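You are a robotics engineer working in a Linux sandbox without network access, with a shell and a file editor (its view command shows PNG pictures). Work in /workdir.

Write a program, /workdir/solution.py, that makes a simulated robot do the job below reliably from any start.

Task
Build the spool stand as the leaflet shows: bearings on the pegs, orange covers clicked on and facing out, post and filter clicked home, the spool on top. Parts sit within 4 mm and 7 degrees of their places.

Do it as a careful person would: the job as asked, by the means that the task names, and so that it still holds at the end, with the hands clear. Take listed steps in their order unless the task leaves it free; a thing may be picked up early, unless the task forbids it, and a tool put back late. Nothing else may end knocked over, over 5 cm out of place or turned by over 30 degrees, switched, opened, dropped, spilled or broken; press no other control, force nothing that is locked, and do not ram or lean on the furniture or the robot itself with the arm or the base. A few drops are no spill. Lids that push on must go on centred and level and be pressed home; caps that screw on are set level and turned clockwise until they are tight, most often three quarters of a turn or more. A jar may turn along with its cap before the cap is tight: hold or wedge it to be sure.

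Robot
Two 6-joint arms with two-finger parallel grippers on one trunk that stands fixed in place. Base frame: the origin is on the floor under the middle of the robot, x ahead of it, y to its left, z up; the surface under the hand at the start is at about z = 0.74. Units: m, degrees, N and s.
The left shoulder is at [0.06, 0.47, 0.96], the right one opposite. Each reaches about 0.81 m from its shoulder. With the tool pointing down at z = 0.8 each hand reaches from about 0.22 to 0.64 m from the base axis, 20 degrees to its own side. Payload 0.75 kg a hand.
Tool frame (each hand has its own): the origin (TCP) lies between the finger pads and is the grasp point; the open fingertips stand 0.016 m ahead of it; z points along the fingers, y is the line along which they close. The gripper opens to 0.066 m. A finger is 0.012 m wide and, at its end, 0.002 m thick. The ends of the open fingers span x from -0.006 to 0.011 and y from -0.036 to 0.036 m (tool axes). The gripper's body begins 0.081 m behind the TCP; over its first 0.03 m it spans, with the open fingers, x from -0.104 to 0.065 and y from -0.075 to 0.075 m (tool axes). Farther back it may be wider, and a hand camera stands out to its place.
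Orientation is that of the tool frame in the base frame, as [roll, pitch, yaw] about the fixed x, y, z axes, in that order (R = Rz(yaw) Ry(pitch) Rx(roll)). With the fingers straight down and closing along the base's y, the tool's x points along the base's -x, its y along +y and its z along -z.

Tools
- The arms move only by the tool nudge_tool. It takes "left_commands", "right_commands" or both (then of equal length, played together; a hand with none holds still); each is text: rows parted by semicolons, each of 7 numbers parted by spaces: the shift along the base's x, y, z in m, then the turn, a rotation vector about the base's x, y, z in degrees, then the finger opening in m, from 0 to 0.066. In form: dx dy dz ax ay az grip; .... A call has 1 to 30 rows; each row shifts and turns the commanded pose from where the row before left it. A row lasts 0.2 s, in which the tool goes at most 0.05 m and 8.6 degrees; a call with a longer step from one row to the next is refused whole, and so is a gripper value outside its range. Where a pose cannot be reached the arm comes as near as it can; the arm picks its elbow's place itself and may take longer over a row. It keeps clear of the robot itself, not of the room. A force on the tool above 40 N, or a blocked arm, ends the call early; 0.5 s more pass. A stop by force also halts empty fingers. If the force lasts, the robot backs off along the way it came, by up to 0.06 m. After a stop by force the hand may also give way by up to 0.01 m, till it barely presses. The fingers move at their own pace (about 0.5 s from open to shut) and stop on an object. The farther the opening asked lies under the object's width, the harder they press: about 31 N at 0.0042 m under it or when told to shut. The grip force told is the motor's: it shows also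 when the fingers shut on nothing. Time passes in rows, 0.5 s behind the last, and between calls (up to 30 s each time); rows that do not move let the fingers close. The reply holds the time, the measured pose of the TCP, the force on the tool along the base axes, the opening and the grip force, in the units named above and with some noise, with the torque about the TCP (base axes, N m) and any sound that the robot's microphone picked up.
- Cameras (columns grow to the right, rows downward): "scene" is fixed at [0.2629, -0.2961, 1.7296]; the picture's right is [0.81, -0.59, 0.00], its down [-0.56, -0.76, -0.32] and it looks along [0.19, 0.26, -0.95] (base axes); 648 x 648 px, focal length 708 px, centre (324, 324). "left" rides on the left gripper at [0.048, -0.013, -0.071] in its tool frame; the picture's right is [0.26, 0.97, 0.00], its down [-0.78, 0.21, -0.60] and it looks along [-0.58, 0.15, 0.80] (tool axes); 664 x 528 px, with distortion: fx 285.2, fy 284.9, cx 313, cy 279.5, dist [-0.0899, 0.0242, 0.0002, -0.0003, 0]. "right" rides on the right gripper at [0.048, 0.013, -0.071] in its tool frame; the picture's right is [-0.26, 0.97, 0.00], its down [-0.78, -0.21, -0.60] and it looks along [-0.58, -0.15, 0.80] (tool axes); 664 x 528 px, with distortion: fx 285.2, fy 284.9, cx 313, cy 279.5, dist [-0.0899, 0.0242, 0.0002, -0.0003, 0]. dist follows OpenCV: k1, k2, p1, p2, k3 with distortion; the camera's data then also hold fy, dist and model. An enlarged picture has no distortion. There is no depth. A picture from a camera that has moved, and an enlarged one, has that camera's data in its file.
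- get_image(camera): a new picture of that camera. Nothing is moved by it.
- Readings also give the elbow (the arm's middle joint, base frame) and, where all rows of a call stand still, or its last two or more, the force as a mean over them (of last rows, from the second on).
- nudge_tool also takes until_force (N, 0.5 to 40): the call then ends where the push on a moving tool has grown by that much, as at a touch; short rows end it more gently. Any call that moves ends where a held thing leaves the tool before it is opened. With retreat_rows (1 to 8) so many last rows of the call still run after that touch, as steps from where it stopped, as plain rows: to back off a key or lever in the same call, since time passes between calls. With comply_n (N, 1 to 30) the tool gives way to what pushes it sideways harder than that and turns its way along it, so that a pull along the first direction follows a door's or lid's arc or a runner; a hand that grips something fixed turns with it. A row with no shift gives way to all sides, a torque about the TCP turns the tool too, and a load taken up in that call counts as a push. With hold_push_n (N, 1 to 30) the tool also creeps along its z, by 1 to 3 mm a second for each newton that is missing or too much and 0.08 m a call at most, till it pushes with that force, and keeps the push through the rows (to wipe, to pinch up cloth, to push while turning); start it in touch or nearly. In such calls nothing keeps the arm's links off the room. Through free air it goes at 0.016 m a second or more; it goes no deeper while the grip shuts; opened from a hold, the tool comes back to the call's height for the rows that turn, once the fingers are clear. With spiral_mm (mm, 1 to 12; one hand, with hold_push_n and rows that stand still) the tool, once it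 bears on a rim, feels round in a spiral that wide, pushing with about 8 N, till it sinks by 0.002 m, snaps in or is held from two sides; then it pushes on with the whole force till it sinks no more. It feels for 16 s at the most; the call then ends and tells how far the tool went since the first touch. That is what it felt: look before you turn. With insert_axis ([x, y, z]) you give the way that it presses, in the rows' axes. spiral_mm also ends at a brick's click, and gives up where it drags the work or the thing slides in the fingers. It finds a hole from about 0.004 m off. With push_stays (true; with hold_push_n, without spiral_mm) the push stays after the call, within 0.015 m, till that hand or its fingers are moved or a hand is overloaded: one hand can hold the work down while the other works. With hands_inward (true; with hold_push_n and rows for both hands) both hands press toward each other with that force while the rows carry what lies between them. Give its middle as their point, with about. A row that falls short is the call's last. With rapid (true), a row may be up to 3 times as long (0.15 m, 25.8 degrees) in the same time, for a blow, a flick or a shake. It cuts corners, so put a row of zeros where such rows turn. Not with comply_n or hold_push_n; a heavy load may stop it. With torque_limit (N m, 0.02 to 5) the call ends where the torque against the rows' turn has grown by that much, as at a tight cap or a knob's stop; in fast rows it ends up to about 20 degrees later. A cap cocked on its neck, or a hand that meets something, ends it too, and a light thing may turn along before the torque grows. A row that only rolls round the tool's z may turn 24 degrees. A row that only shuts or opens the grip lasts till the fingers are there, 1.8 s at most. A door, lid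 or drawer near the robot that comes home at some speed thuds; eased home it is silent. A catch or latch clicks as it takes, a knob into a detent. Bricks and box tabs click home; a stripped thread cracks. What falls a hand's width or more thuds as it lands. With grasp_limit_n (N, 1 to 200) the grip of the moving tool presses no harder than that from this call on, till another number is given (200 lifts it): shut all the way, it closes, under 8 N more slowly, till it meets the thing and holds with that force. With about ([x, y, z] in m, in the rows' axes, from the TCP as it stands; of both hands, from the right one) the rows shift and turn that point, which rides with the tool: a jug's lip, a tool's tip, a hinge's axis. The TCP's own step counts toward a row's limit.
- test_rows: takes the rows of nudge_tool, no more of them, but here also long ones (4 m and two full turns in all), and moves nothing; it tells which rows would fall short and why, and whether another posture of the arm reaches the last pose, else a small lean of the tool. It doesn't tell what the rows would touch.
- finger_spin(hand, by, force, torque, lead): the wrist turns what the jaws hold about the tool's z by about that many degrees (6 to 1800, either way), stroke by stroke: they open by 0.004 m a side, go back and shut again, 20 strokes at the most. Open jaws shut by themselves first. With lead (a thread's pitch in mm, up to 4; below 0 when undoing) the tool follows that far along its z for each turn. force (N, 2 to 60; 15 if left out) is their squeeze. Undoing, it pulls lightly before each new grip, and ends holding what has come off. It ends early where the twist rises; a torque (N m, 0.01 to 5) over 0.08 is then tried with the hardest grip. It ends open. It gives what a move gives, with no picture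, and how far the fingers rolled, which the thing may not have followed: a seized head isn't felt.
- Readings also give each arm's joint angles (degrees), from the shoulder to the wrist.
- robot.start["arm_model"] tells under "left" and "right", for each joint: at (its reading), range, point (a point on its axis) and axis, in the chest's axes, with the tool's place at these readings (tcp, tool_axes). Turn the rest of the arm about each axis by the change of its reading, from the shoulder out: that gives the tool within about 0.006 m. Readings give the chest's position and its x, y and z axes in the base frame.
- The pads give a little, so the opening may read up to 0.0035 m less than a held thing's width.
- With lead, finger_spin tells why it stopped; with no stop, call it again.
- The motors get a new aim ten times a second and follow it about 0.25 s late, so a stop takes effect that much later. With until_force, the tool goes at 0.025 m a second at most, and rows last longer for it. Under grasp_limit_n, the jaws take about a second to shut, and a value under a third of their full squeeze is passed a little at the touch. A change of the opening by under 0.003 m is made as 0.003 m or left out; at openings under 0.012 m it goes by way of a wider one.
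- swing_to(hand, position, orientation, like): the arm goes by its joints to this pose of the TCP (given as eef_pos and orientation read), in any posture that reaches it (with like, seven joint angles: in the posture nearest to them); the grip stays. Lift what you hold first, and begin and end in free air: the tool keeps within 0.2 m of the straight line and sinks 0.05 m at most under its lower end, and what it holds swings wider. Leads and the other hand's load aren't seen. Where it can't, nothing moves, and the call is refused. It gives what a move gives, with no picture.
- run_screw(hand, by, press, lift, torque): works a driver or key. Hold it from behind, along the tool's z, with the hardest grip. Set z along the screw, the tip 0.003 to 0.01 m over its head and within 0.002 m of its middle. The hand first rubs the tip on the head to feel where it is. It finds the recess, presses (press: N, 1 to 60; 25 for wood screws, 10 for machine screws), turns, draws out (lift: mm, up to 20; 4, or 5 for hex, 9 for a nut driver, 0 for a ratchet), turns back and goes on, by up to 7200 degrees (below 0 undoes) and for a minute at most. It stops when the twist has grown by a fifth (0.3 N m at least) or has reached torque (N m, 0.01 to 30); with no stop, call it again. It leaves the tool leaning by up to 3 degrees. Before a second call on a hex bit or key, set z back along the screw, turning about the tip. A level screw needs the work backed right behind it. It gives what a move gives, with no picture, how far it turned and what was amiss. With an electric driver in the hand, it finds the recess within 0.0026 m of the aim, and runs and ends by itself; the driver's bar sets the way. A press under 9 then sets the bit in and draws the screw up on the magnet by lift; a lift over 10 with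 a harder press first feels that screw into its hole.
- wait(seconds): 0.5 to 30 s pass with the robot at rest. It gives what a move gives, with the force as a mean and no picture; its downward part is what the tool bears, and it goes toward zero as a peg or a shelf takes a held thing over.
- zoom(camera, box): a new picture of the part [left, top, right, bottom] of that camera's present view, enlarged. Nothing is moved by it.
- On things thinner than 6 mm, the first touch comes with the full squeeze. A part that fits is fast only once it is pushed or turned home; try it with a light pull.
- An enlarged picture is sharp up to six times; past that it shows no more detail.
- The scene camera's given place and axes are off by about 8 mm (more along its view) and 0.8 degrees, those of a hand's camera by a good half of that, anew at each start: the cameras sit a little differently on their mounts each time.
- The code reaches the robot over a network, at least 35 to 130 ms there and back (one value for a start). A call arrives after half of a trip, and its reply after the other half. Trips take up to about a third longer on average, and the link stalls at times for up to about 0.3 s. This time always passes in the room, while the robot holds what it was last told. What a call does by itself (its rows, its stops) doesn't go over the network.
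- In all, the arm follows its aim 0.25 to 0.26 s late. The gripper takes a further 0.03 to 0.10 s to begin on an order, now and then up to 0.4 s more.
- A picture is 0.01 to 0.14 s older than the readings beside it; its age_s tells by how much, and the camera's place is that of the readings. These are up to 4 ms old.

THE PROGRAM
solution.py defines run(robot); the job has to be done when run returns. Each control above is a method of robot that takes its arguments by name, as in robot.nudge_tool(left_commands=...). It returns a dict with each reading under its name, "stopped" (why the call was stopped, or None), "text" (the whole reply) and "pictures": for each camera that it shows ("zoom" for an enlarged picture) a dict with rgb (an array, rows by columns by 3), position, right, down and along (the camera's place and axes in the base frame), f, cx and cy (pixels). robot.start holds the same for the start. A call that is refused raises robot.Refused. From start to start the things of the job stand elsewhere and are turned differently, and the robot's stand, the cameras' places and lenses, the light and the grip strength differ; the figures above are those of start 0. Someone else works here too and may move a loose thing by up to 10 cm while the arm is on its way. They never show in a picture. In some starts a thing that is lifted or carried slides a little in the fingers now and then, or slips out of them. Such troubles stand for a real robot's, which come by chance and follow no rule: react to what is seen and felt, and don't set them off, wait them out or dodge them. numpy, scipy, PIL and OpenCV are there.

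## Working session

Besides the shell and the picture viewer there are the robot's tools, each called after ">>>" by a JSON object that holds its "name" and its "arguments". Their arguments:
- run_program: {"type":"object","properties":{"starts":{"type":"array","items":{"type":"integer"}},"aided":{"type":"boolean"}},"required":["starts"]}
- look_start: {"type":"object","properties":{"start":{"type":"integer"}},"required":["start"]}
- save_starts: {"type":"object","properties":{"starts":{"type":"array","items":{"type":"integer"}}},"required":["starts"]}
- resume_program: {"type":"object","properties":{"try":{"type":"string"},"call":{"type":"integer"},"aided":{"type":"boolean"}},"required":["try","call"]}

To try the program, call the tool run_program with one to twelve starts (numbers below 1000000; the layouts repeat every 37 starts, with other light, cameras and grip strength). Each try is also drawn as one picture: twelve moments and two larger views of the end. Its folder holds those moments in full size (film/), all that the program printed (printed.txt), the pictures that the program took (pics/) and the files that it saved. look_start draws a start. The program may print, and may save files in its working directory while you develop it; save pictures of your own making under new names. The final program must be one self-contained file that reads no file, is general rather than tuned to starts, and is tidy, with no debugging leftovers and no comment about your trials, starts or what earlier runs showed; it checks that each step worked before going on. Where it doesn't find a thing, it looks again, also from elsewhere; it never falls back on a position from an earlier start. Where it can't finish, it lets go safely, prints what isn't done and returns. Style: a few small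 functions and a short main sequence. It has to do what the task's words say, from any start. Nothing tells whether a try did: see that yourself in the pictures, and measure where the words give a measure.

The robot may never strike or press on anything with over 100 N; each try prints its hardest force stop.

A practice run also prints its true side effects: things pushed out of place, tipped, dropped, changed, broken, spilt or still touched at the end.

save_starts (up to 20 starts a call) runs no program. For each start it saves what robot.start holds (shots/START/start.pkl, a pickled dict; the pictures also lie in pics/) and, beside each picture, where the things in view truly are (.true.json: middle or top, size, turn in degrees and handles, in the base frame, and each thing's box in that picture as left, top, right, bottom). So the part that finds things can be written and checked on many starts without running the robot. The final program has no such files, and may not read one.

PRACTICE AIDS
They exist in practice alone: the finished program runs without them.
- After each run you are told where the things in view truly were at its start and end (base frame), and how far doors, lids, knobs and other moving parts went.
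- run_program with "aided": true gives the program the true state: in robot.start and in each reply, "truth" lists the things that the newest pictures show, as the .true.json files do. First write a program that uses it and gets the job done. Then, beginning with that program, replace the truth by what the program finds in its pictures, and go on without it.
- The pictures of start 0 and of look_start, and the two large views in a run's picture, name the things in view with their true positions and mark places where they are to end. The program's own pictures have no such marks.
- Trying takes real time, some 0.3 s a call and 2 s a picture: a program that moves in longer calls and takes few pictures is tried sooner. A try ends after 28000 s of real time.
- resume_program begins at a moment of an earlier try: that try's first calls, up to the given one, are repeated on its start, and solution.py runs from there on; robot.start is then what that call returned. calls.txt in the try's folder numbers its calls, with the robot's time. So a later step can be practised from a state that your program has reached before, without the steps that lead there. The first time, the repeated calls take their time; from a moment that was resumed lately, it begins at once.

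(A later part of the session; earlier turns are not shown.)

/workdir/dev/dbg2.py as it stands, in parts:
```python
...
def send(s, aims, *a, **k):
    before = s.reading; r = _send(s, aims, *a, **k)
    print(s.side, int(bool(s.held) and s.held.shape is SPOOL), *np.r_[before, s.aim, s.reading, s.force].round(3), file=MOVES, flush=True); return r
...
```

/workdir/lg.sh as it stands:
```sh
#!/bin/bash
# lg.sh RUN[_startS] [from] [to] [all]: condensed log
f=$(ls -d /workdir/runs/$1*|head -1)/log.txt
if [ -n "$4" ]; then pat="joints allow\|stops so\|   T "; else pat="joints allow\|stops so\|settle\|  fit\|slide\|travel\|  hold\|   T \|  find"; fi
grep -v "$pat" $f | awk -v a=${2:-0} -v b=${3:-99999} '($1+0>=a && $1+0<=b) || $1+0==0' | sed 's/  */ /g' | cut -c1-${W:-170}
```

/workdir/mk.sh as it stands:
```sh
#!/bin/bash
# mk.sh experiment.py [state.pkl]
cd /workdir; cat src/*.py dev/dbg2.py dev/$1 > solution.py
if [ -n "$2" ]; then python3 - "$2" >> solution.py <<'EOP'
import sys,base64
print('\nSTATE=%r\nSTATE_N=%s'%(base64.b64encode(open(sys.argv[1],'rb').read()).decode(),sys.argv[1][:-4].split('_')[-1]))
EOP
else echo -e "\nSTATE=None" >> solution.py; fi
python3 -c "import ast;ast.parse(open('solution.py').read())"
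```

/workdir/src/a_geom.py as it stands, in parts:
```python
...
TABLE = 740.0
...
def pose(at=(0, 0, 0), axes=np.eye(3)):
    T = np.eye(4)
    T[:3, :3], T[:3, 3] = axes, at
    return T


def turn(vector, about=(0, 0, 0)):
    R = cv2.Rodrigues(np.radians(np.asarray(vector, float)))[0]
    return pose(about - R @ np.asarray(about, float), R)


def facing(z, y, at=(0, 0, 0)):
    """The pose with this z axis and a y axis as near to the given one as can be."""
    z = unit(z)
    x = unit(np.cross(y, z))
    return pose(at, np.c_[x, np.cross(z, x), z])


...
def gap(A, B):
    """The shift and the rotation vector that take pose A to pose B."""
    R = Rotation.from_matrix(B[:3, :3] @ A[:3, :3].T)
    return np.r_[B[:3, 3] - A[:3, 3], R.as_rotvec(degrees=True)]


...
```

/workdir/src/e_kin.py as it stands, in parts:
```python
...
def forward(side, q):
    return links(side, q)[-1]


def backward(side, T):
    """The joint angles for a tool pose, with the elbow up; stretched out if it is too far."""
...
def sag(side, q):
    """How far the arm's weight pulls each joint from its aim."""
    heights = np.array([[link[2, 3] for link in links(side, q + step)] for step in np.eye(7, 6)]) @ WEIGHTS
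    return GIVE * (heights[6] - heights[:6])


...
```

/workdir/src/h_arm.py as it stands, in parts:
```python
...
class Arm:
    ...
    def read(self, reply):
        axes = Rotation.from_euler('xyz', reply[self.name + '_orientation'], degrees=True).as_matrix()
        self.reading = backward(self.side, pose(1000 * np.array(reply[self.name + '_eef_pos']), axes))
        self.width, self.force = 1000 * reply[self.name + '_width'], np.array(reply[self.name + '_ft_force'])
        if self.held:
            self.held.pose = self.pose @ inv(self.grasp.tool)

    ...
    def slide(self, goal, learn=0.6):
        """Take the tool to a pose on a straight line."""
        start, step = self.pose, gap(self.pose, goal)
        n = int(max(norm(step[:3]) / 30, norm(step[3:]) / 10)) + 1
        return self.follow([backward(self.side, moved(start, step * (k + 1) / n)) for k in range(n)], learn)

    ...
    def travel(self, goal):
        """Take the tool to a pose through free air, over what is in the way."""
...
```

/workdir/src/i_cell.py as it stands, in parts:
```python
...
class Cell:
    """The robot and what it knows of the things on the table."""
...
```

```bash
cd /workdir && export OMP_NUM_THREADS=1 OPENBLAS_NUM_THREADS=1 && cat > v/stiff4.py <<'E'
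import glob,sys
exec(''.join(open(f).read() for f in sorted(glob.glob('src/[a-e]*.py'))))
np.set_printoptions(suppress=True,precision=2,linewidth=200)
def jac(side,q):
    T=forward(side,q); J=np.array([gap(T,forward(side,q+0.01*e)) for e in np.eye(6)]).T/0.01
    return np.r_[J[:3]/1000*180/np.pi, J[3:]]   # per rad
for f in sorted(glob.glob('runs/029*/moves.txt')):
    M=np.loadtxt(f); print(f)
    for r in M:
        s=r[0]; aim,q,F=r[8:14],r[14:20],r[20:23]
        d=gap(forward(s,q),forward(s,aim+sag(s,q)))
        if d[2]<-13: print(int(s),'d',aim+sag(s,q)-q,'JtF',jac(s,q).T@np.r_[0,0,-1,0,0,0],'cart',d.round(1),'F',F)
E
python3 v/stiff4.py
```

```text
runs/029_start0/moves.txt
-1 d [-0.19  1.51  0.04 -0.82  0.14  0.89] JtF [ 0.    0.65  0.42  0.09 -0.15  0.  ] cart [  1.4   0.3 -15.8   0.9   0.4  -0.1] F [-4.5  8.9  2.9]
-1 d [ 0.14  0.96  0.64  0.85  0.16 -0.77] JtF [ 0.    0.67  0.4  -0.14 -0.09  0.  ] cart [ -1.5  -0.7 -13.3   0.1   1.    0. ] F [-12.7   8.1   2.8]
1 d [-0.26  0.85  0.85 -0.14 -0.56  0.11] JtF [0.   0.6  0.34 0.03 0.05 0.  ] cart [ -0.2  -4.3 -13.5  -0.8   0.8  -0.3] F [0.8 1.3 4.8]
1 d [ 0.09  1.56 -0.46  0.08 -0.54  0.34] JtF [0.   0.6  0.33 0.03 0.04 0.  ] cart [ -0.9   1.1 -13.4  -0.2   0.5  -0.2] F [-16.7 -15.6   8.4]
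1 d [-0.21  1.98 -0.07  0.64 -0.04 -0.35] JtF [0.   0.6  0.33 0.03 0.05 0.  ] cart [ -3.6  -3.8 -20.8  -0.9   1.8  -0.1] F [-0.1  1.4 15.6]
1 d [-0.29  1.15  0.44  0.75 -0.45 -0.14] JtF [0.   0.61 0.36 0.06 0.06 0.  ] cart [ -2.1  -3.4 -15.2  -0.4   1.4  -0.3] F [-7.3 -6.1  9.2]
1 d [ 0.12  1.3   0.96 -0.21 -0.85  0.96] JtF [0.   0.61 0.36 0.07 0.06 0.  ] cart [ -4.7  -2.  -18.6  -0.6   1.1  -0.2] F [-2.3  1.3 14.8]
1 d [-0.37  1.77  0.64  0.48 -0.85  0.37] JtF [0.   0.61 0.36 0.07 0.06 0.  ] cart [ -2.4  -4.9 -22.4  -0.6   1.6  -0.5] F [-5.6 -2.2 17. ]
1 d [-0.39  2.09  0.67  0.84 -0.77 -0.15] JtF [0.   0.61 0.36 0.07 0.05 0.  ] cart [ -3.6  -5.7 -26.6  -0.9   2.1  -0.3] F [-9.6 -5.8 19.9]
1 d [-0.04  2.32  0.12  0.58 -0.86  0.31] JtF [0.   0.61 0.36 0.07 0.05 0.  ] cart [ -3.8  -1.1 -25.5  -0.6   1.7  -0.1] F [-19.1 -16.7  18.7]
1 d [-0.12  2.39  0.38  0.81 -0.98  0.14] JtF [0.   0.62 0.36 0.08 0.05 0.  ] cart [ -4.8  -2.4 -28.5  -0.7   2.1  -0. ] F [-17.6 -17.3  20. ]
runs/029_start13/moves.txt
-1 d [-0.01  1.42  0.15 -0.51 -0.12 -0.09] JtF [ 0.    0.65  0.36 -0.06  0.07  0.  ] cart [ -1.5   4.4 -17.3   1.5   0.4  -0.2] F [ 3.7 -3.1 12.9]
-1 d [ 0.27  1.89  0.17 -0.33 -0.99 -0.73] JtF [ 0.    0.65  0.37 -0.06  0.07  0.  ] cart [ -3.2   1.9 -21.7   1.2  -0.   -0.7] F [-13.2  20.3  16.1]
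1 d [-0.12  1.57  0.68  0.04 -1.06  0.02] JtF [ 0.    0.46  0.25 -0.01 -0.    0.  ] cart [ -3.3  -3.6 -15.6  -0.7   1.   -0.2] F [-1.3 -1.4 15.9]
1 d [ 0.16  1.87  0.74 -0.15 -1.28 -0.04] JtF [ 0.    0.46  0.25 -0.   -0.    0.  ] cart [ -4.9  -2.6 -18.3  -0.9   1.    0.2] F [-2.6 -1.2 22.2]
1 d [ 0.05  1.    0.49 -0.22 -0.39  0.08] JtF [ 0.    0.59  0.36 -0.1  -0.01  0.  ] cart [ -1.8  -2.7 -13.7  -1.2   0.8  -0.2] F [2.7 1.7 4.2]
1 d [ 0.21  1.24  1.01 -0.03 -1.27  0.02] JtF [0.   0.46 0.27 0.   0.   0.  ] cart [ -4.5  -1.4 -14.5  -0.6   0.8   0.2] F [ 0.6 -0.1 17.4]
1 d [ 0.16  1.83  0.84  0.41 -1.29 -0.24] JtF [0.   0.46 0.27 0.   0.01 0.  ] cart [ -5.1  -0.8 -18.5  -0.6   1.3   0.2] F [-2.4 -2.8 23.3]
1 d [ 0.27  2.33  0.56 -0.17 -1.27  0.64] JtF [0.   0.46 0.27 0.   0.01 0.  ] cart [ -4.2  -1.2 -21.1  -1.1   1.2  -0.3] F [-7.  -6.3 24.7]
runs/029_start2/moves.txt
-1 d [ 0.19  1.47 -0.19  0.44 -0.03 -0.53] JtF [ 0.    0.69  0.42 -0.11 -0.13  0.  ] cart [ -1.2  -1.2 -15.6   0.7   0.7   0. ] F [-10.6  10.8   4.3]
-1 d [ 0.31  1.43 -0.1   0.65 -0.1  -0.16] JtF [ 0.    0.71  0.43 -0.11 -0.12  0.  ] cart [ -2.3  -1.9 -15.9   0.6   1.2   0.1] F [-10.1  10.9   5. ]
-1 d [ 0.14  1.27 -0.03 -0.1  -0.01  0.12] JtF [ 0.    0.65  0.4  -0.13 -0.11  0.  ] cart [ -1.   -1.4 -14.4   0.7   1.1  -0.2] F [-3.8  4.2  2.9]
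-1 d [ 0.37  2.06 -1.    0.23 -0.27  0.46] JtF [ 0.    0.67  0.42 -0.12 -0.12  0.  ] cart [  0.1  -4.6 -17.1   0.6   1.4  -0. ] F [-10.9   9.4   3. ]
-1 d [-0.31  1.2   0.35 -1.03  0.16  0.6 ] JtF [ 0.    0.67  0.39  0.14 -0.1   0.  ] cart [  2.8   2.3 -13.6   1.2  -0.3   0.1] F [-5.2 15.2  4.1]
1 d [ 0.16  1.17  0.33 -0.25 -0.26  0.12] JtF [0.   0.58 0.32 0.02 0.05 0.  ] cart [ -4.   -0.9 -13.4  -0.7   1.    0.2] F [-0.8 -0.7  9.6]
1 d [ 0.2   1.18  0.97 -0.16 -0.92  0.6 ] JtF [0.   0.58 0.32 0.02 0.05 0.  ] cart [ -5.6  -0.7 -16.6  -0.5   1.1  -0.2] F [ 5.4  1.5 13.4]
1 d [ 0.27  1.5   0.53  0.21 -0.41  0.3 ] JtF [0.   0.58 0.34 0.03 0.07 0.  ] cart [ -6.8   0.5 -17.9  -0.4   1.6  -0. ] F [ 2.7  0.5 14.3]
1 d [ 0.26  2.53  1.36  0.24 -1.06  0.28] JtF [0.   0.59 0.34 0.03 0.08 0.  ] cart [-12.8  -2.  -32.4  -0.9   2.8   0.2] F [-7.5 -3.5 25.7]
1 d [ 0.13  1.61  0.38 -0.4  -0.39  0.54] JtF [0.   0.58 0.35 0.04 0.07 0.  ] cart [ -5.5  -1.2 -17.9  -0.7   1.4   0.1] F [-3.4 -1.5 11.8]
1 d [ 0.21  1.83  0.52  0.25 -0.48 -0.47] JtF [0.   0.59 0.35 0.04 0.06 0.  ] cart [ -7.8  -0.4 -21.4  -0.9   1.9   0.7] F [-4.9 -2.7 16.7]
1 d [ 0.19  2.09  0.81 -0.8  -0.84  1.37] JtF [0.   0.59 0.35 0.04 0.01 0.  ] cart [ -9.8  -0.7 -25.5  -0.4   2.3   0.3] F [-8.8 -3.2 18. ]
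1 d [ 0.18  2.3   1.06 -1.06 -0.69  1.77] JtF [ 0.    0.59  0.35  0.04 -0.07  0.  ] cart [-12.4  -2.2 -30.   -0.6   3.1   0.3] F [-8.5 -4.4 20.1]
1 d [ 0.29  2.51  1.07 -0.2  -0.21  1.09] JtF [ 0.    0.6   0.35  0.04 -0.13  0.  ] cart [-13.3  -3.5 -32.7  -1.    3.3  -0.1] F [-9.7 -5.1 20.7]
1 d [-0.18  1.51  0.52  0.26 -0.45 -0.31] JtF [0.   0.6  0.33 0.02 0.05 0.  ] cart [ -4.4  -3.3 -18.3  -0.5   1.5   0.1] F [-1.8  0.2 13.8]
1 d [ 0.18  2.69  0.88  0.27 -0.74  0.17] JtF [0.   0.6  0.35 0.03 0.08 0.  ] cart [-10.8  -2.3 -32.3  -0.9   2.7   0. ] F [-7.8 -2.8 26.1]
-1 d [-0.19  1.57 -0.38 -0.    0.45  0.09] JtF [ 0.    0.64  0.37 -0.16 -0.1   0.  ] cart [  1.3   1.3 -14.4   0.1   1.1  -0.2] F [-14.9   6.7   3. ]
1 d [-0.15  1.15  0.53  0.17 -0.53  0.03] JtF [0.   0.59 0.36 0.03 0.09 0.  ] cart [ -3.1  -2.5 -14.5  -0.3   1.2  -0.1] F [-3.6 -0.9 11.9]
1 d [ 0.08  1.71  0.1   0.4  -0.1  -0.38] JtF [0.   0.59 0.36 0.03 0.09 0.  ] cart [ -4.3  -0.5 -18.3  -0.7   1.7   0.2] F [-4.6 -2.1 16. ]
1 d [-0.06  2.08  0.06  0.02  0.18  0.  ] JtF [0.   0.59 0.36 0.03 0.09 0.  ] cart [ -4.5  -3.2 -22.1  -1.1   2.   -0.1] F [-4.5 -1.2 17.3]
1 d [ 0.12  2.22  0.68  0.06 -0.7   0.31] JtF [0.   0.6  0.37 0.03 0.09 0.  ] cart [ -7.   -1.2 -26.3  -0.7   2.1   0.1] F [-5.  -1.3 18.3]
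1 d [-0.11  2.78  0.26 -0.12 -0.06  0.28] JtF [0.   0.6  0.37 0.03 0.1  0.  ] cart [ -6.2  -4.6 -30.4  -1.3   2.6  -0.2] F [-6.5 -1.1 19.5]
1 d [-0.06  2.72  0.74 -0.25  0.17  1.06] JtF [0.   0.61 0.37 0.04 0.09 0.  ] cart [ -9.   -6.1 -33.3  -1.3   3.1  -0.8] F [-8.1 -2.4 21.1]
runs/029_start5/moves.txt
-1 d [ 0.34  1.1   0.63 -0.13 -0.26  0.31] JtF [0.   0.5  0.35 0.08 0.04 0.  ] cart [ -2.9  -0.8 -13.1   1.1   0.8  -0.2] F [ 1.5 -2.2  4.2]
runs/029_start7/moves.txt
1 d [ 0.32  1.04  1.02 -0.64 -0.53  0.37] JtF [0.   0.51 0.36 0.07 0.05 0.  ] cart [ -2.3  -0.5 -14.2  -1.4   0.5   0.4] F [0.7 0.1 4.5]
runs/029_start9/moves.txt
1 d [-0.23  0.84  1.21 -0.06 -0.93 -0.12] JtF [ 0.    0.53  0.27  0.   -0.01  0.  ] cart [ -3.2  -4.8 -13.6  -0.7   0.9  -0.1] F [2.3 1.9 5.1]
1 d [-0.16  1.72  0.33  0.28 -0.56 -0.13] JtF [0.   0.47 0.26 0.   0.   0.  ] cart [ -3.2  -3.6 -15.6  -0.8   1.3  -0.2] F [ 0.4  0.9 17. ]
1 d [-0.12  1.82  0.87  0.2  -1.57 -0.08] JtF [0.   0.47 0.25 0.   0.   0.  ] cart [ -3.5  -3.7 -18.7  -0.6   0.9  -0.1] F [-1.9 -3.  21.2]
1 d [ 0.2   1.57  0.52  1.06 -0.67 -1.07] JtF [ 0.    0.45  0.27 -0.03 -0.17  0.  ] cart [ -4.6  -4.5 -16.2  -1.8   1.4  -0.4] F [-6.5 -5.8 16.6]
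1 d [-0.12  1.57  0.58  0.7  -0.15 -0.49] JtF [ 0.    0.45  0.26 -0.03 -0.18  0.  ] cart [ -3.9  -5.5 -15.   -1.3   1.6  -0.6] F [-3.3 -4.2 13. ]
1 d [-0.08  1.88  0.49  0.74 -0.54 -0.7 ] JtF [ 0.    0.45  0.24 -0.02 -0.19  0.  ] cart [ -4.1  -5.8 -18.2  -1.8   1.8  -0.7] F [-4.3 -5.9 16.4]
1 d [ 0.41  1.89 -0.09  1.34 -1.   -0.74] JtF [ 0.    0.45  0.23 -0.02 -0.19  0.  ] cart [ -2.   -2.4 -17.4  -1.9   1.5  -0.8] F [-14.1 -11.9  20.6]
1 d [ 0.27  1.06  0.81  0.47 -0.81 -0.02] JtF [0.   0.5  0.3  0.01 0.01 0.  ] cart [ -3.4   2.5 -13.4  -0.2   1.1   0.2] F [ 9.1  4.5 11.8]
```

```bash
cd /workdir && cat > dev/k2.py <<'E'
def experiment(robot):
    cell = Cell(robot); out = []
    arm = cell.arms[0]; arm.opening = 0
    for n, tilt in enumerate(([0, 0, 0], [0, -45, 0], [40, 0, 0], [-40, -20, 0])):
        T = pose([370, 350, TABLE]) @ turn(tilt) @ facing(-Z, Y) @ pose(-16 * Z)
        arm.travel(pose(60 * Z) @ T); arm.slide(pose(15 * Z) @ T)
        for h in (8, 4, 0, -4, -8, -12, -16, -20, -24):
            r = arm.slide(pose(h * Z) @ T, 0) if h == 8 else arm.send([backward(-1, pose(-4 * Z) @ forward(-1, arm.aim))], rest=3)
            out.append(np.r_[n, arm.aim, arm.reading, r[arm.name + '_ft_force'], r[arm.name + '_moment']])
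            if arm.force[2] > 28: break
        arm.slide(pose(60 * Z) @ T)
    np.savetxt('k.txt', out)
E
./mk.sh k2.py
```

```text
(no output)
```

>>> {"name": "run_program", "arguments": {"starts": [2], "aided": true}}

```text
start 2: the program ran to its end; ended at 92 s after 32 calls; force stops 1, the hardest at 40 N; side effects: none; picture: runs/031_start2/film.png
truly, at the start (base frame, m): stand base middle [0.514, -0.238, 0.756], turned 97.0 degrees; roller frame middle [0.574, -0.04, 0.75], turned 105.0 degrees; ball bearing middle [0.419, 0.12, 0.755], turned -86.0 degrees; ball bearing middle [0.423, 0.069, 0.755], turned -86.0 degrees; roller frame middle [0.461, 0.246, 0.75], turned -86.0 degrees; ball bearing middle [0.427, 0.017, 0.755], turned -86.0 degrees; ball bearing middle [0.431, -0.035, 0.755], turned -86.0 degrees; small spool middle [0.575, -0.397, 0.817], turned -18.0 degrees; frame cover middle [0.338, -0.242, 0.744], turned -30.0 degrees; frame cover middle [0.325, 0.073, 0.744], turned -92.0 degrees; guide post middle [0.34, -0.359, 0.78], turned -127.0 degrees; dust filter middle [0.394, -0.517, 0.751], turned 115.0 degrees; post holder middle [0.34, -0.359, 0.749], turned -127.0 degrees; spool chock middle [0.575, -0.397, 0.75], turned -108.0 degrees; bearing rack middle [0.425, 0.043, 0.748], turned -86.0 degrees
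truly, at the end (base frame, m): stand base middle [0.514, -0.238, 0.756], turned 97.0 degrees; roller frame middle [0.574, -0.04, 0.75], turned 105.0 degrees; ball bearing middle [0.419, 0.12, 0.755], turned -86.0 degrees; ball bearing middle [0.423, 0.069, 0.755], turned -86.0 degrees; roller frame middle [0.461, 0.246, 0.75], turned -86.0 degrees; ball bearing middle [0.427, 0.017, 0.755], turned -86.0 degrees; ball bearing middle [0.431, -0.035, 0.755], turned -86.0 degrees; small spool middle [0.575, -0.397, 0.817], turned -18.0 degrees; frame cover middle [0.338, -0.242, 0.744], turned -30.0 degrees; frame cover middle [0.325, 0.073, 0.744], turned -92.0 degrees; guide post middle [0.34, -0.359, 0.78], turned -127.0 degrees; dust filter middle [0.394, -0.517, 0.751], turned 115.0 degrees; red tape gun middle [0.464, 0.449, 0.769], turned 10.0 degrees; bearing rack middle [0.425, 0.043, 0.748], turned -86.0 degrees; post holder middle [0.34, -0.359, 0.749], turned -127.0 degrees; brown carton right bottom flap middle [0.338, 0.655, 0.744], turned to -0.0 degrees (shut 90.0, open 0.0)
truly, parts that move: brown carton right bottom flap turns from 90 (shut) to 0 (open) degrees: -0 at the start, -0 to -0 on the way, -0 at the end; brown carton right wall turns from 90 (shut) to 0 (open) degrees: 2 at the start, 2 to 2 on the way, 2 at the end; brown carton right top flap turns from 90 (shut) to 0 (open) degrees: -0 at the start, -0 to -0 on the way, -0 at the end
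Trouble('the left arm was stopped: stopped in row 4 (left hand): the force on the tool passed its limit at 40 N (the readings are from after the stop); the commanded pose is now the measured one')
```

```bash
cd /workdir && export OMP_NUM_THREADS=1 OPENBLAS_NUM_THREADS=1 && cat > v/stiff5.py <<'E'
import glob,sys
exec(''.join(open(f).read() for f in sorted(glob.glob('src/[a-e]*.py'))))
np.set_printoptions(suppress=True,precision=2,linewidth=200)
def jac(side,q):
    T=forward(side,q); J=np.array([gap(T,forward(side,q+0.01*e)) for e in np.eye(6)]).T/0.01
    return np.r_[J[:3]/1000*180/np.pi, J[3:]]   # per rad
M=np.loadtxt(glob.glob('runs/031*/k.txt')[0])
for r in M:
    q=r[7:13]; print(int(r[0]),'d',r[1:7]+sag(-1,q)-q,'tau',-jac(-1,q).T@r[13:19],'FM',r[13:19],forward(-1,q)[:3,3].round(1))
E
python3 v/stiff5.py
```

```text
Traceback (most recent call last):
  File "/workdir/v/stiff5.py", line 7, in <module>
    M=np.loadtxt(glob.glob('runs/031*/k.txt')[0])
                 ~~~~~~~~~~~~~~~~~~~~~~~~~~~~^^^
IndexError: list index out of range
```

```bash
cd /workdir && ./lg.sh 031 0 99 all | tail; cat runs/031*/moves.txt | tail -n 14 | cut -c1-200; sed -i 's/if arm.force\[2\] > 28: break/np.savetxt("k.txt", out)\n            if norm(arm.force) > 26: break/' dev/k2.py; ./mk.sh k2.py
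```

```text
 File "solution.py", line 1612, in experiment
 r = arm.slide(pose(h * Z) @ T, 0) if h == 8 else arm.send([backward(-1, pose(-4 * Z) @ forward(-1, arm.aim))], rest=3)
 ~~~~~~~~^^^^^^^^^^^^^^^^^^^^^^^^^^^^^^^^^^^^^^^^^^^^^^^^^^^^^^^^^^^^^
 File "solution.py", line 1530, in send
 before = s.reading; r = _send(s, aims, *a, **k)
 ~~~~~^^^^^^^^^^^^^^^^^^
 File "solution.py", line 925, in send
 raise Trouble(f'the {self.name} arm was stopped: {reply["stopped"]}')
<run_path>.Trouble: the left arm was stopped: stopped in row 4 (left hand): the force on the tool passed its limit at 40 N (the readings are from after the stop); the com

-1 0 37.607 24.799 151.322 -138.987 41.822 175.483 37.118 27.81 150.528 -142.423 44.622 179.457 37.616 25.914 150.733 -139.123 41.831 175.742 -2.9 1.7 7.7
-1 0 37.616 25.914 150.733 -139.123 41.831 175.742 37.118 28.953 150.282 -142.967 45.336 -179.774 37.443 26.589 150.997 -140.209 42.675 -174.934 0.1 0.7 2.4
-1 0 37.443 26.589 150.997 -140.209 42.675 -174.934 37.118 30.091 150.022 -143.48 46.039 -179.039 37.647 27.492 150.992 -140.746 43.554 -174.245 -1.8 1.9 7.6
-1 0 37.647 27.492 150.992 -140.746 43.554 -174.245 37.118 31.223 149.748 -143.964 46.731 -178.338 37.597 27.967 150.882 -141.124 43.933 -173.931 -7.6 4.1 15.1
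-1 0 37.597 27.967 150.882 -141.124 43.933 -173.931 37.118 32.349 149.461 -144.42 47.411 -177.668 37.777 28.5 150.978 -141.352 45.017 -173.509 -18.5 4.8 34.4
-1 0 37.777 28.5 150.978 -141.352 45.017 -173.509 37.118 10.003 153.201 -129.672 33.723 163.241 37.828 8.589 152.46 -123.161 31.385 161.528 2.0 -4.6 -8.8
-1 0 37.828 8.589 152.46 -123.161 31.385 161.528 39.97 30.21 107.215 -31.087 73.051 57.401 39.745 30.7 107.662 -31.182 74.263 61.091 -5.8 7.0 2.5
-1 0 39.745 30.7 107.662 -31.182 74.263 61.091 39.97 36.726 106.75 -32.545 67.489 60.812 39.945 36.972 107.089 -32.384 67.907 61.632 -5.7 4.3 4.7
-1 0 39.945 36.972 107.089 -32.384 67.907 61.632 39.67 37.788 106.564 -32.741 66.743 61.325 39.768 38.306 106.651 -32.729 67.076 61.717 -5.1 3.5 3.8
-1 0 39.768 38.306 106.651 -32.729 67.076 61.717 39.67 38.401 106.45 -32.858 66.323 61.62 39.634 38.913 106.603 -32.765 66.424 61.842 -3.6 2.7 4.1
-1 0 39.634 38.913 106.603 -32.765 66.424 61.842 39.67 39.017 106.326 -32.977 65.91 61.913 39.663 39.491 106.548 -32.776 66.153 61.999 -6.0 3.7 5.0
-1 0 39.663 39.491 106.548 -32.776 66.153 61.999 39.67 39.638 106.192 -33.097 65.502 62.203 39.631 39.798 106.559 -32.935 65.846 62.12 -8.8 4.1 11.7
-1 0 39.631 39.798 106.559 -32.935 65.846 62.12 39.67 40.261 106.048 -33.217 65.101 62.492 39.737 39.972 106.438 -33.12 66.059 62.508 -10.9 6.2 18.1
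-1 0 39.737 39.972 106.438 -33.12 66.059 62.508 39.67 40.888 105.894 -33.339 64.705 62.779 39.827 40.16 106.32 -33.304 66.259 62.751 -12.9 5.2 26.6
```

>>> {"name": "run_program", "arguments": {"starts": [2], "aided": true}}

```text
start 2: the program ran to its end; ended at 111 s after 39 calls; force stops 0; side effects: none; picture: runs/032_start2/film.png
truly, at the start (base frame, m): stand base middle [0.514, -0.238, 0.756], turned 97.0 degrees; roller frame middle [0.574, -0.04, 0.75], turned 105.0 degrees; ball bearing middle [0.419, 0.12, 0.755], turned -86.0 degrees; ball bearing middle [0.423, 0.069, 0.755], turned -86.0 degrees; roller frame middle [0.461, 0.246, 0.75], turned -86.0 degrees; ball bearing middle [0.427, 0.017, 0.755], turned -86.0 degrees; ball bearing middle [0.431, -0.035, 0.755], turned -86.0 degrees; small spool middle [0.575, -0.397, 0.817], turned -18.0 degrees; frame cover middle [0.338, -0.242, 0.744], turned -30.0 degrees; frame cover middle [0.325, 0.073, 0.744], turned -92.0 degrees; guide post middle [0.34, -0.359, 0.78], turned -127.0 degrees; dust filter middle [0.394, -0.517, 0.751], turned 115.0 degrees; post holder middle [0.34, -0.359, 0.749], turned -127.0 degrees; spool chock middle [0.575, -0.397, 0.75], turned -108.0 degrees; bearing rack middle [0.425, 0.043, 0.748], turned -86.0 degrees
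truly, at the end (base frame, m): stand base middle [0.514, -0.238, 0.756], turned 97.0 degrees; roller frame middle [0.574, -0.04, 0.75], turned 105.0 degrees; ball bearing middle [0.419, 0.12, 0.755], turned -86.0 degrees; ball bearing middle [0.423, 0.069, 0.755], turned -86.0 degrees; roller frame middle [0.461, 0.246, 0.75], turned -86.0 degrees; ball bearing middle [0.427, 0.017, 0.755], turned -86.0 degrees; ball bearing middle [0.431, -0.035, 0.755], turned -86.0 degrees; small spool middle [0.575, -0.397, 0.817], turned -18.0 degrees; frame cover middle [0.338, -0.242, 0.744], turned -30.0 degrees; frame cover middle [0.325, 0.073, 0.744], turned -92.0 degrees; guide post middle [0.34, -0.359, 0.78], turned -127.0 degrees; dust filter middle [0.394, -0.517, 0.751], turned 115.0 degrees; red tape gun middle [0.466, 0.446, 0.769], turned 3.0 degrees; brown carton right bottom flap middle [0.338, 0.655, 0.744], turned to -0.0 degrees (shut 90.0, open 0.0); brown carton right wall middle [0.42, 0.655, 0.744], turned to 2.0 degrees (shut 90.0, open 0.0); post holder middle [0.34, -0.359, 0.749], turned -127.0 degrees
truly, parts that move: brown carton right bottom flap turns from 90 (shut) to 0 (open) degrees: -0 at the start, -0 to -0 on the way, -0 at the end; brown carton right wall turns from 90 (shut) to 0 (open) degrees: 2 at the start, 2 to 2 on the way, 2 at the end; brown carton right top flap turns from 90 (shut) to 0 (open) degrees: -0 at the start, -0 to -0 on the way, -0 at the end
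```

```bash
cd /workdir && export OMP_NUM_THREADS=1 OPENBLAS_NUM_THREADS=1 && sed -i 's/031/032/' v/stiff5.py && python3 v/stiff5.py
```

```text
0 d [-0.26  0.33  0.39  0.85  0.17 -0.52] tau [-0.07  1.45  0.82  0.12 -0.18  0.1 ] FM [ 0.8  -0.2   4.9   0.16  0.3  -0.1 ] [369.7 350.8 761.2]
0 d [-0.24  0.22  0.43  0.91  0.02 -0.55] tau [-0.27  1.1   0.19  0.01 -0.43  0.07] FM [-0.6  -0.4   4.6   0.15  0.31 -0.07] [369.2 351.2 756.6]
0 d [-0.23  0.84  0.43  0.81 -0.47 -0.45] tau [-0.29  4.    0.01 -0.03 -1.3   0.04] FM [-4.7   1.   16.    0.15  0.31 -0.04] [369.6 350.9 756.2]
0 d [-0.2   1.5   0.45  0.81 -1.15 -0.43] tau [ 0.27  6.99 -0.97  0.08 -2.68 -0.01] FM [-10.3    4.8   29.2    0.15   0.36   0.01] [369.8 351.  756.1]
1 d [ 0.1   3.27 -0.33 -2.4   2.65  3.2 ] tau [ 0.61  1.29 -0.92 -0.35 -0.37  0.02] FM [-2.2   3.1   7.3  -0.03  0.38 -0.05] [359.5 349.1 766.9]
1 d [-0.07  3.31 -0.09 -2.96  2.85  3.81] tau [ 0.41  1.52 -0.69 -0.32 -0.4  -0.07] FM [-2.4   2.2   7.7  -0.06  0.36  0.04] [360.3 348.4 763.1]
1 d [-0.32  3.7  -0.48 -2.35  2.73 -4.79] tau [-0.16 -0.67  0.49  0.1   0.51 -0.09] FM [ 1.9  -1.7  -2.9  -0.02  0.36  0.11] [359.  346.8 760.8]
1 d [-0.35  4.27 -0.75 -2.18  2.67 -4.65] tau [-0.04  1.72  0.24 -0.06 -0.48 -0.05] FM [-0.9   0.    6.9   0.    0.37  0.07] [359.2 346.4 759.5]
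1 d [-0.26  4.43 -0.95 -2.05  2.78 -4.58] tau [ 0.37  1.21 -0.79 -0.34 -0.27 -0.07] FM [-2.3   1.9   6.7  -0.02  0.35  0.08] [358.6 347.2 755.8]
1 d [-0.44  5.09 -1.31 -2.41  2.64 -4.29] tau [-0.62  4.47 -4.01 -0.46 -1.02  0.23] FM [-15.     4.7   25.7    0.15   0.52  -0.18] [358.5 347.4 755.1]
2 d [-0.1   0.77  0.37  0.33 -0.23 -0.42] tau [-0.16  1.31  0.88  0.23 -0.43 -0.03] FM [ 1.4  -1.7   3.7   0.28  0.18  0.19] [371.1 340.9 760.6]
2 d [-0.06  0.62  0.24  0.27 -0.05 -0.39] tau [-0.11  1.08  0.09  0.08 -0.79  0.02] FM [-0.4  -0.6   4.3   0.27  0.18  0.13] [370.2 341.6 755.1]
2 d [-0.09  0.71  0.16  0.24 -0.07 -0.25] tau [-0.32  1.17  0.47  0.04 -0.6  -0.04] FM [ 0.1  -1.7   3.9   0.32  0.16  0.19] [369.8 341.6 751.5]
2 d [-0.09  1.06 -0.04  0.25 -0.29 -0.18] tau [-0.41  2.72 -0.49 -0.12 -1.79 -0.  ] FM [-4.    0.   11.    0.1   0.11  0.1 ] [369.4 342.2 749.6]
2 d [-0.19  1.59 -0.17  0.34 -0.76 -0.22] tau [-0.37  5.02 -0.59  0.09 -2.78 -0.03] FM [-6.2   1.4  19.   -0.16 -0.05 -0.01] [369.5 342.2 749.4]
2 d [-0.34  2.1  -0.34  0.52 -1.26 -0.43] tau [ 0.04  6.81 -1.65  0.13 -4.55 -0.  ] FM [-9.4   3.8  27.7  -0.08  0.07  0.06] [369.5 342.3 749.2]
3 d [ 0.01  0.98  0.49  0.8   0.24 -1.03] tau [ 0.32  2.25  1.21 -0.3  -0.74  0.  ] FM [1.2  0.6  6.9  0.13 0.06 0.  ] [364.5 359.1 760.1]
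3 d [-0.06  0.86  0.24  0.35  0.41 -0.69] tau [-0.04  2.24  0.1   0.03 -0.54  0.02] FM [-1.5   0.2   9.1   0.61  0.18  0.07] [362.9 359.3 754.7]
3 d [ 0.13  1.63  0.01  0.36  0.07 -1.14] tau [ 0.13  6.55 -1.11  0.2  -1.18 -0.12] FM [-7.9   1.6  29.5   2.29  0.76  0.52] [364.4 359.5 755.1]
```

```bash
cd /workdir && W=190 ./lg.sh 029_start5 255 320 all | grep -v "settle\|  hold" | cut -c1-190 | head -70
```

```text
 255 104 fit f058 bas 0.93 fra 0.82 fra 0.89 bea 0.53 bas[ 1.7 -0.5 -0. 0. 0. 0.1] fra[0.2 0. 0.2 1.5 0.1 0.4] fra[-0.2 0.2 1.2 0.7 -0.1 0.2] bea[-0.1 -0. 0.5 -0.3 0.9 -0. ] R[-0. 0.2 -0.7 1
 256 104 slide right [ 425.8 -163.5 812.1] miss [ 0.8 0.5 0.6 -0.2 -0. 0. ] F [11.7 9.8 -4.9]
 257 104 slide right [ 425.8 -163.2 805.1] miss [-0.2 0.1 1.2 0.1 -0.1 0.1] F [1.6 1.5 3.9]
 259 104 grip right 0 13.2 F [-7.8 -6.7 1.8]
 260 104 grip right 27.2 27.4 F [-8.9 -6.5 1.6]
 261 104 slide right [ 424.7 -163.9 811.8] miss [ 0.4 -0.7 -0.1 -0. 0.1 -0. ] F [ 0.9 1.2 -8.1]
 262 104 slide right [ 425.1 -165.7 851.7] miss [ 0.2 0.2 -2.1 0. 0.1 0. ] F [ 1.5 0.7 -7.7]
 262 104 DONE 2 bearing
 262 110 route bearing 6.6 -1 at [-0. -0.1 16. ] z [-0.1 -0.2 -1. ] y [ 1. -0.3 0. ] w 22 tw 0 => at [-13. 3.5 0.1] z [ 0.9 -0.2 0.3] y [0.3 1. 0. ] w 22 tw 0
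 263 110 travel right [ 290. -400. 1040.] miss [-0.7 0.6 -0.3 -0.2 -0.1 0.2] q [ 18. -24. 118. -1. 83. 18.]
 264 110 travel left [519.4 160.9 819.9] miss [-0.5 -1.7 2.2 -0.2 -0.1 -0.1] q [ 37. 41. 75. -11. 52. 43.]
 265 110 fit f059 bea 0.85 bea[-1.9 1.3 0. -0. -0.1 0.6] L[-0.9 -0.9 1.8 -0.2 0.6 0.1]
 266 110 slide left [524.6 162. 792.9] miss [ 1.3 0.3 2.4 -0.4 -0.1 -0.1] F [ 2. -1.7 4.9]
 270 110 fit f060 bea 0.85 bea[ 0.1 0.9 0. -0. -0. -1.5]
 271 110 slide left [530.4 162.5 771.7] miss [-0.6 1. 1.9 0.1 -0.1 0.2] F [-11.9 8.3 4.8]
 274 110 fit f061 bea 0.87
 275 110 grip left 0 20.8 F [-5. 3.2 4.9]
 276 110 slide left [530.7 162.7 791.2] miss [-0.3 -0.5 -2.2 -0.2 0.3 0.1] F [ 0. 0.1 -7.1]
 277 110 slide left [530.3 162.2 824. ] miss [ 0.6 -1.4 -1.9 -0. 0.3 -0.2] F [ 0. -0.5 -8.2]
 278 110 fit f062 bea 0.96
 278 110 hold left at [-0.1 -0.2 15.8] z [-0.1 -0.3 -1. ] y [ 1. -0.3 0. ] w 22 tw 0
 278 111 route bearing 5.5 -1 at [-0.1 -0.2 15.8] z [-0.1 -0.3 -1. ] y [ 1. -0.3 0. ] w 22 tw 0 => at [-13. 3.5 0.1] z [ 0.9 -0.2 0.3] y [0.3 1. 0. ] w 22 tw 0
 279 111 travel left [401.7 40.1 889.2] miss [ 1.8 1.4 2.6 0.2 -0.2 0.1] q [ 38. 29. 98. 72. 40. -11.]
 280 112 travel right [399.8 -18.3 923.8] miss [-0.3 0.2 3. 0.2 0.1 -0. ] q [ 41. 27. 94. 67. 41. -80.]
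 282 112 fit f063 bea 0.83 bea[ 0. 0.1 -0.2 0. -0.8 -0. ] R[-2.4 1. 3.5 -0.3 -0.8 -0.9] L[-0.1 -2.7 3.4 0.4 0.8 -0.2]
 283 112 slide right [400.1 -0.2 907.2] miss [-0.9 0.1 0.2 0.1 -0.4 0.2] F [-8.6 -8.5 2.4]
 285 112 fit f064 bea 0.97
 286 112 slide right [399.8 16.8 893.5] miss [-0.5 0.2 0.2 0.2 0.1 0. ] F [-7.1 -9.4 3.5]
 288 112 fit f065 bea 0.97 fin 0.74 fin 0.93
 289 112 grip right 0 20.8 F [-9.4 -8.2 3.4]
 290 112 grip left 34 33.7 F [11. -7.4 -5. ]
 291 112 slide left [403.7 72.1 919.3] miss [ 0.3 1.5 -1.5 0. -0.2 0.2] F [11.3 -9.1 -5.7]
 292 113 travel left [ 290. 400. 1040.] miss [ 0.1 -0.6 -1.2 -0.1 0.4 0.4] q [ 18. -24. 118. -1. 84. 18.]
 293 113 fit f066 bea 0.92 bea[ 0.9 -0.1 -0.1 0. -0.2 -0. ]
 293 113 hold right at [-13.1 3.6 1. ] z [ 0.9 -0.3 0.3] y [0.3 1. 0. ] w 22 tw 0
 293 113 route bearing 2.1 1 at [-13.1 3.6 1. ] z [ 0.9 -0.3 0.3] y [0.3 1. 0. ] w 22 tw 0 => None
 294 113 travel right [ 518.8 -173.8 847.4] miss [ 2.4 -3.2 0.3 -0.2 -0.1 -0.5] q [ 25. 54. 47. 20. 88. -73.]
 295 113 fit f067 bas 0.92 fra 0.89 fra 0.92 bea 0.52 bea 0.71 bas[-1.4 0.5 0. 0. -0. -0.1] fra[ 0.4 0.3 1. 0.8 0.6 -0.1] bea[-0.2 -0.1 0.4 0. 1.3 0.1] R[ 1. -0.2 1.5 -0.4 -0.2 -0.1]
 296 113 travel left [518.3 46.5 964.6] miss [-3.4 0.8 2.4 0.1 -0.7 -0.2] q [ 28. 39. 86. 110. 58. 46.]
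 297 113 slide right [ 519.5 -171.3 802.9] miss [-1.9 3.1 0.5 0. 0.2 0.3] F [0.6 0.2 4.2]
 298 114 fit f068 bas 0.95 fra 0.81 fra 0.95 bea 0.35 fra[ 0.4 0.3 0.5 1. 0. -0.3] L[ 3.1 -0.6 8.8 -1.2 0.3 -0.5]
 300 115 fit f069 bas 0.90 fra 0.90 fra 0.96 bea 0.93 bea 0.48 fin 0.77 fra[0.4 0.1 0.7 1. 0.4 0. ] bea[ 0.3 -0. -0.3 -0. -1.3 -0.1]
 300 115 MISS [-1.5 1. 16.2 1.1 0.4 -0.2] tilt 92 91
 303 115 fit f070 bas 0.88 fra 0.89 fra 0.97 bea 0.91 bea 0.52 fin 0.84 fra[0.3 0.1 0.7 0.9 0.4 0.1]
 303 115 MISS [-0.3 -0.2 13.3 0.3 0.5 0.5] tilt 91 91
 306 116 fit f071 bas 0.88 fra 0.95 fra 0.96 bea 0.93 bea 0.48 fin 0.86
 306 116 MISS [-0.2 0. 12.2 1.2 -0.3 0.4] tilt 92 90
 310 117 fit f072 bas 0.89 fra 0.97 fra 0.97 bea 0.93 bea 0.48 fin 0.88 fra[ 0.4 0.4 -1.1 -3.1 0.1 0.1]
 310 117 MISS [ 0.7 -0.7 12.4 3.9 -0.1 0.7] tilt 91 87
 311 117 slide right [ 518.8 -161.5 804. ] miss [ 0.1 -0. 0. -0.1 -0. -0. ] F [-6.3 -2.8 0. ]
 312 117 grip right 30 30.0 F [-12.8 -6.5 0.8]
 313 117 slide right [ 531.2 -172. 845.9] miss [-0.3 -0.3 -5.6 -0.2 0.1 -0.1] F [ 1.9 1.5 -6.9]
 315 117 fit f073 bas 0.94 fra 0.88 fra 0.95 bea 0.09 bea 0.50 fin 0.73 fra[-0.1 0.3 1.3 2.2 0.1 0. ] bea[ 0. -0.1 -1.9 0.1 0.2 0.1]
 315 117 TROUBLE the bearing is not where it should be < gauge < g
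 316 117 grip left 66 65.7 F [-12.3 7.9 3.3]
 317 117 grip left 66 65.7 F [-11.4 5.9 3.7]
 318 117 slide left [510.4 82.5 972. ] miss [ 3.3 -0.6 -0.7 0.2 0.4 0.5] F [14.6 -7.2 -7.1]
 319 117 grip right 30 30.0 F [ 3.6 2.5 -7.3]
 320 117 grip right 30 30.0 F [ 4.2 1.8 -6.7]
```

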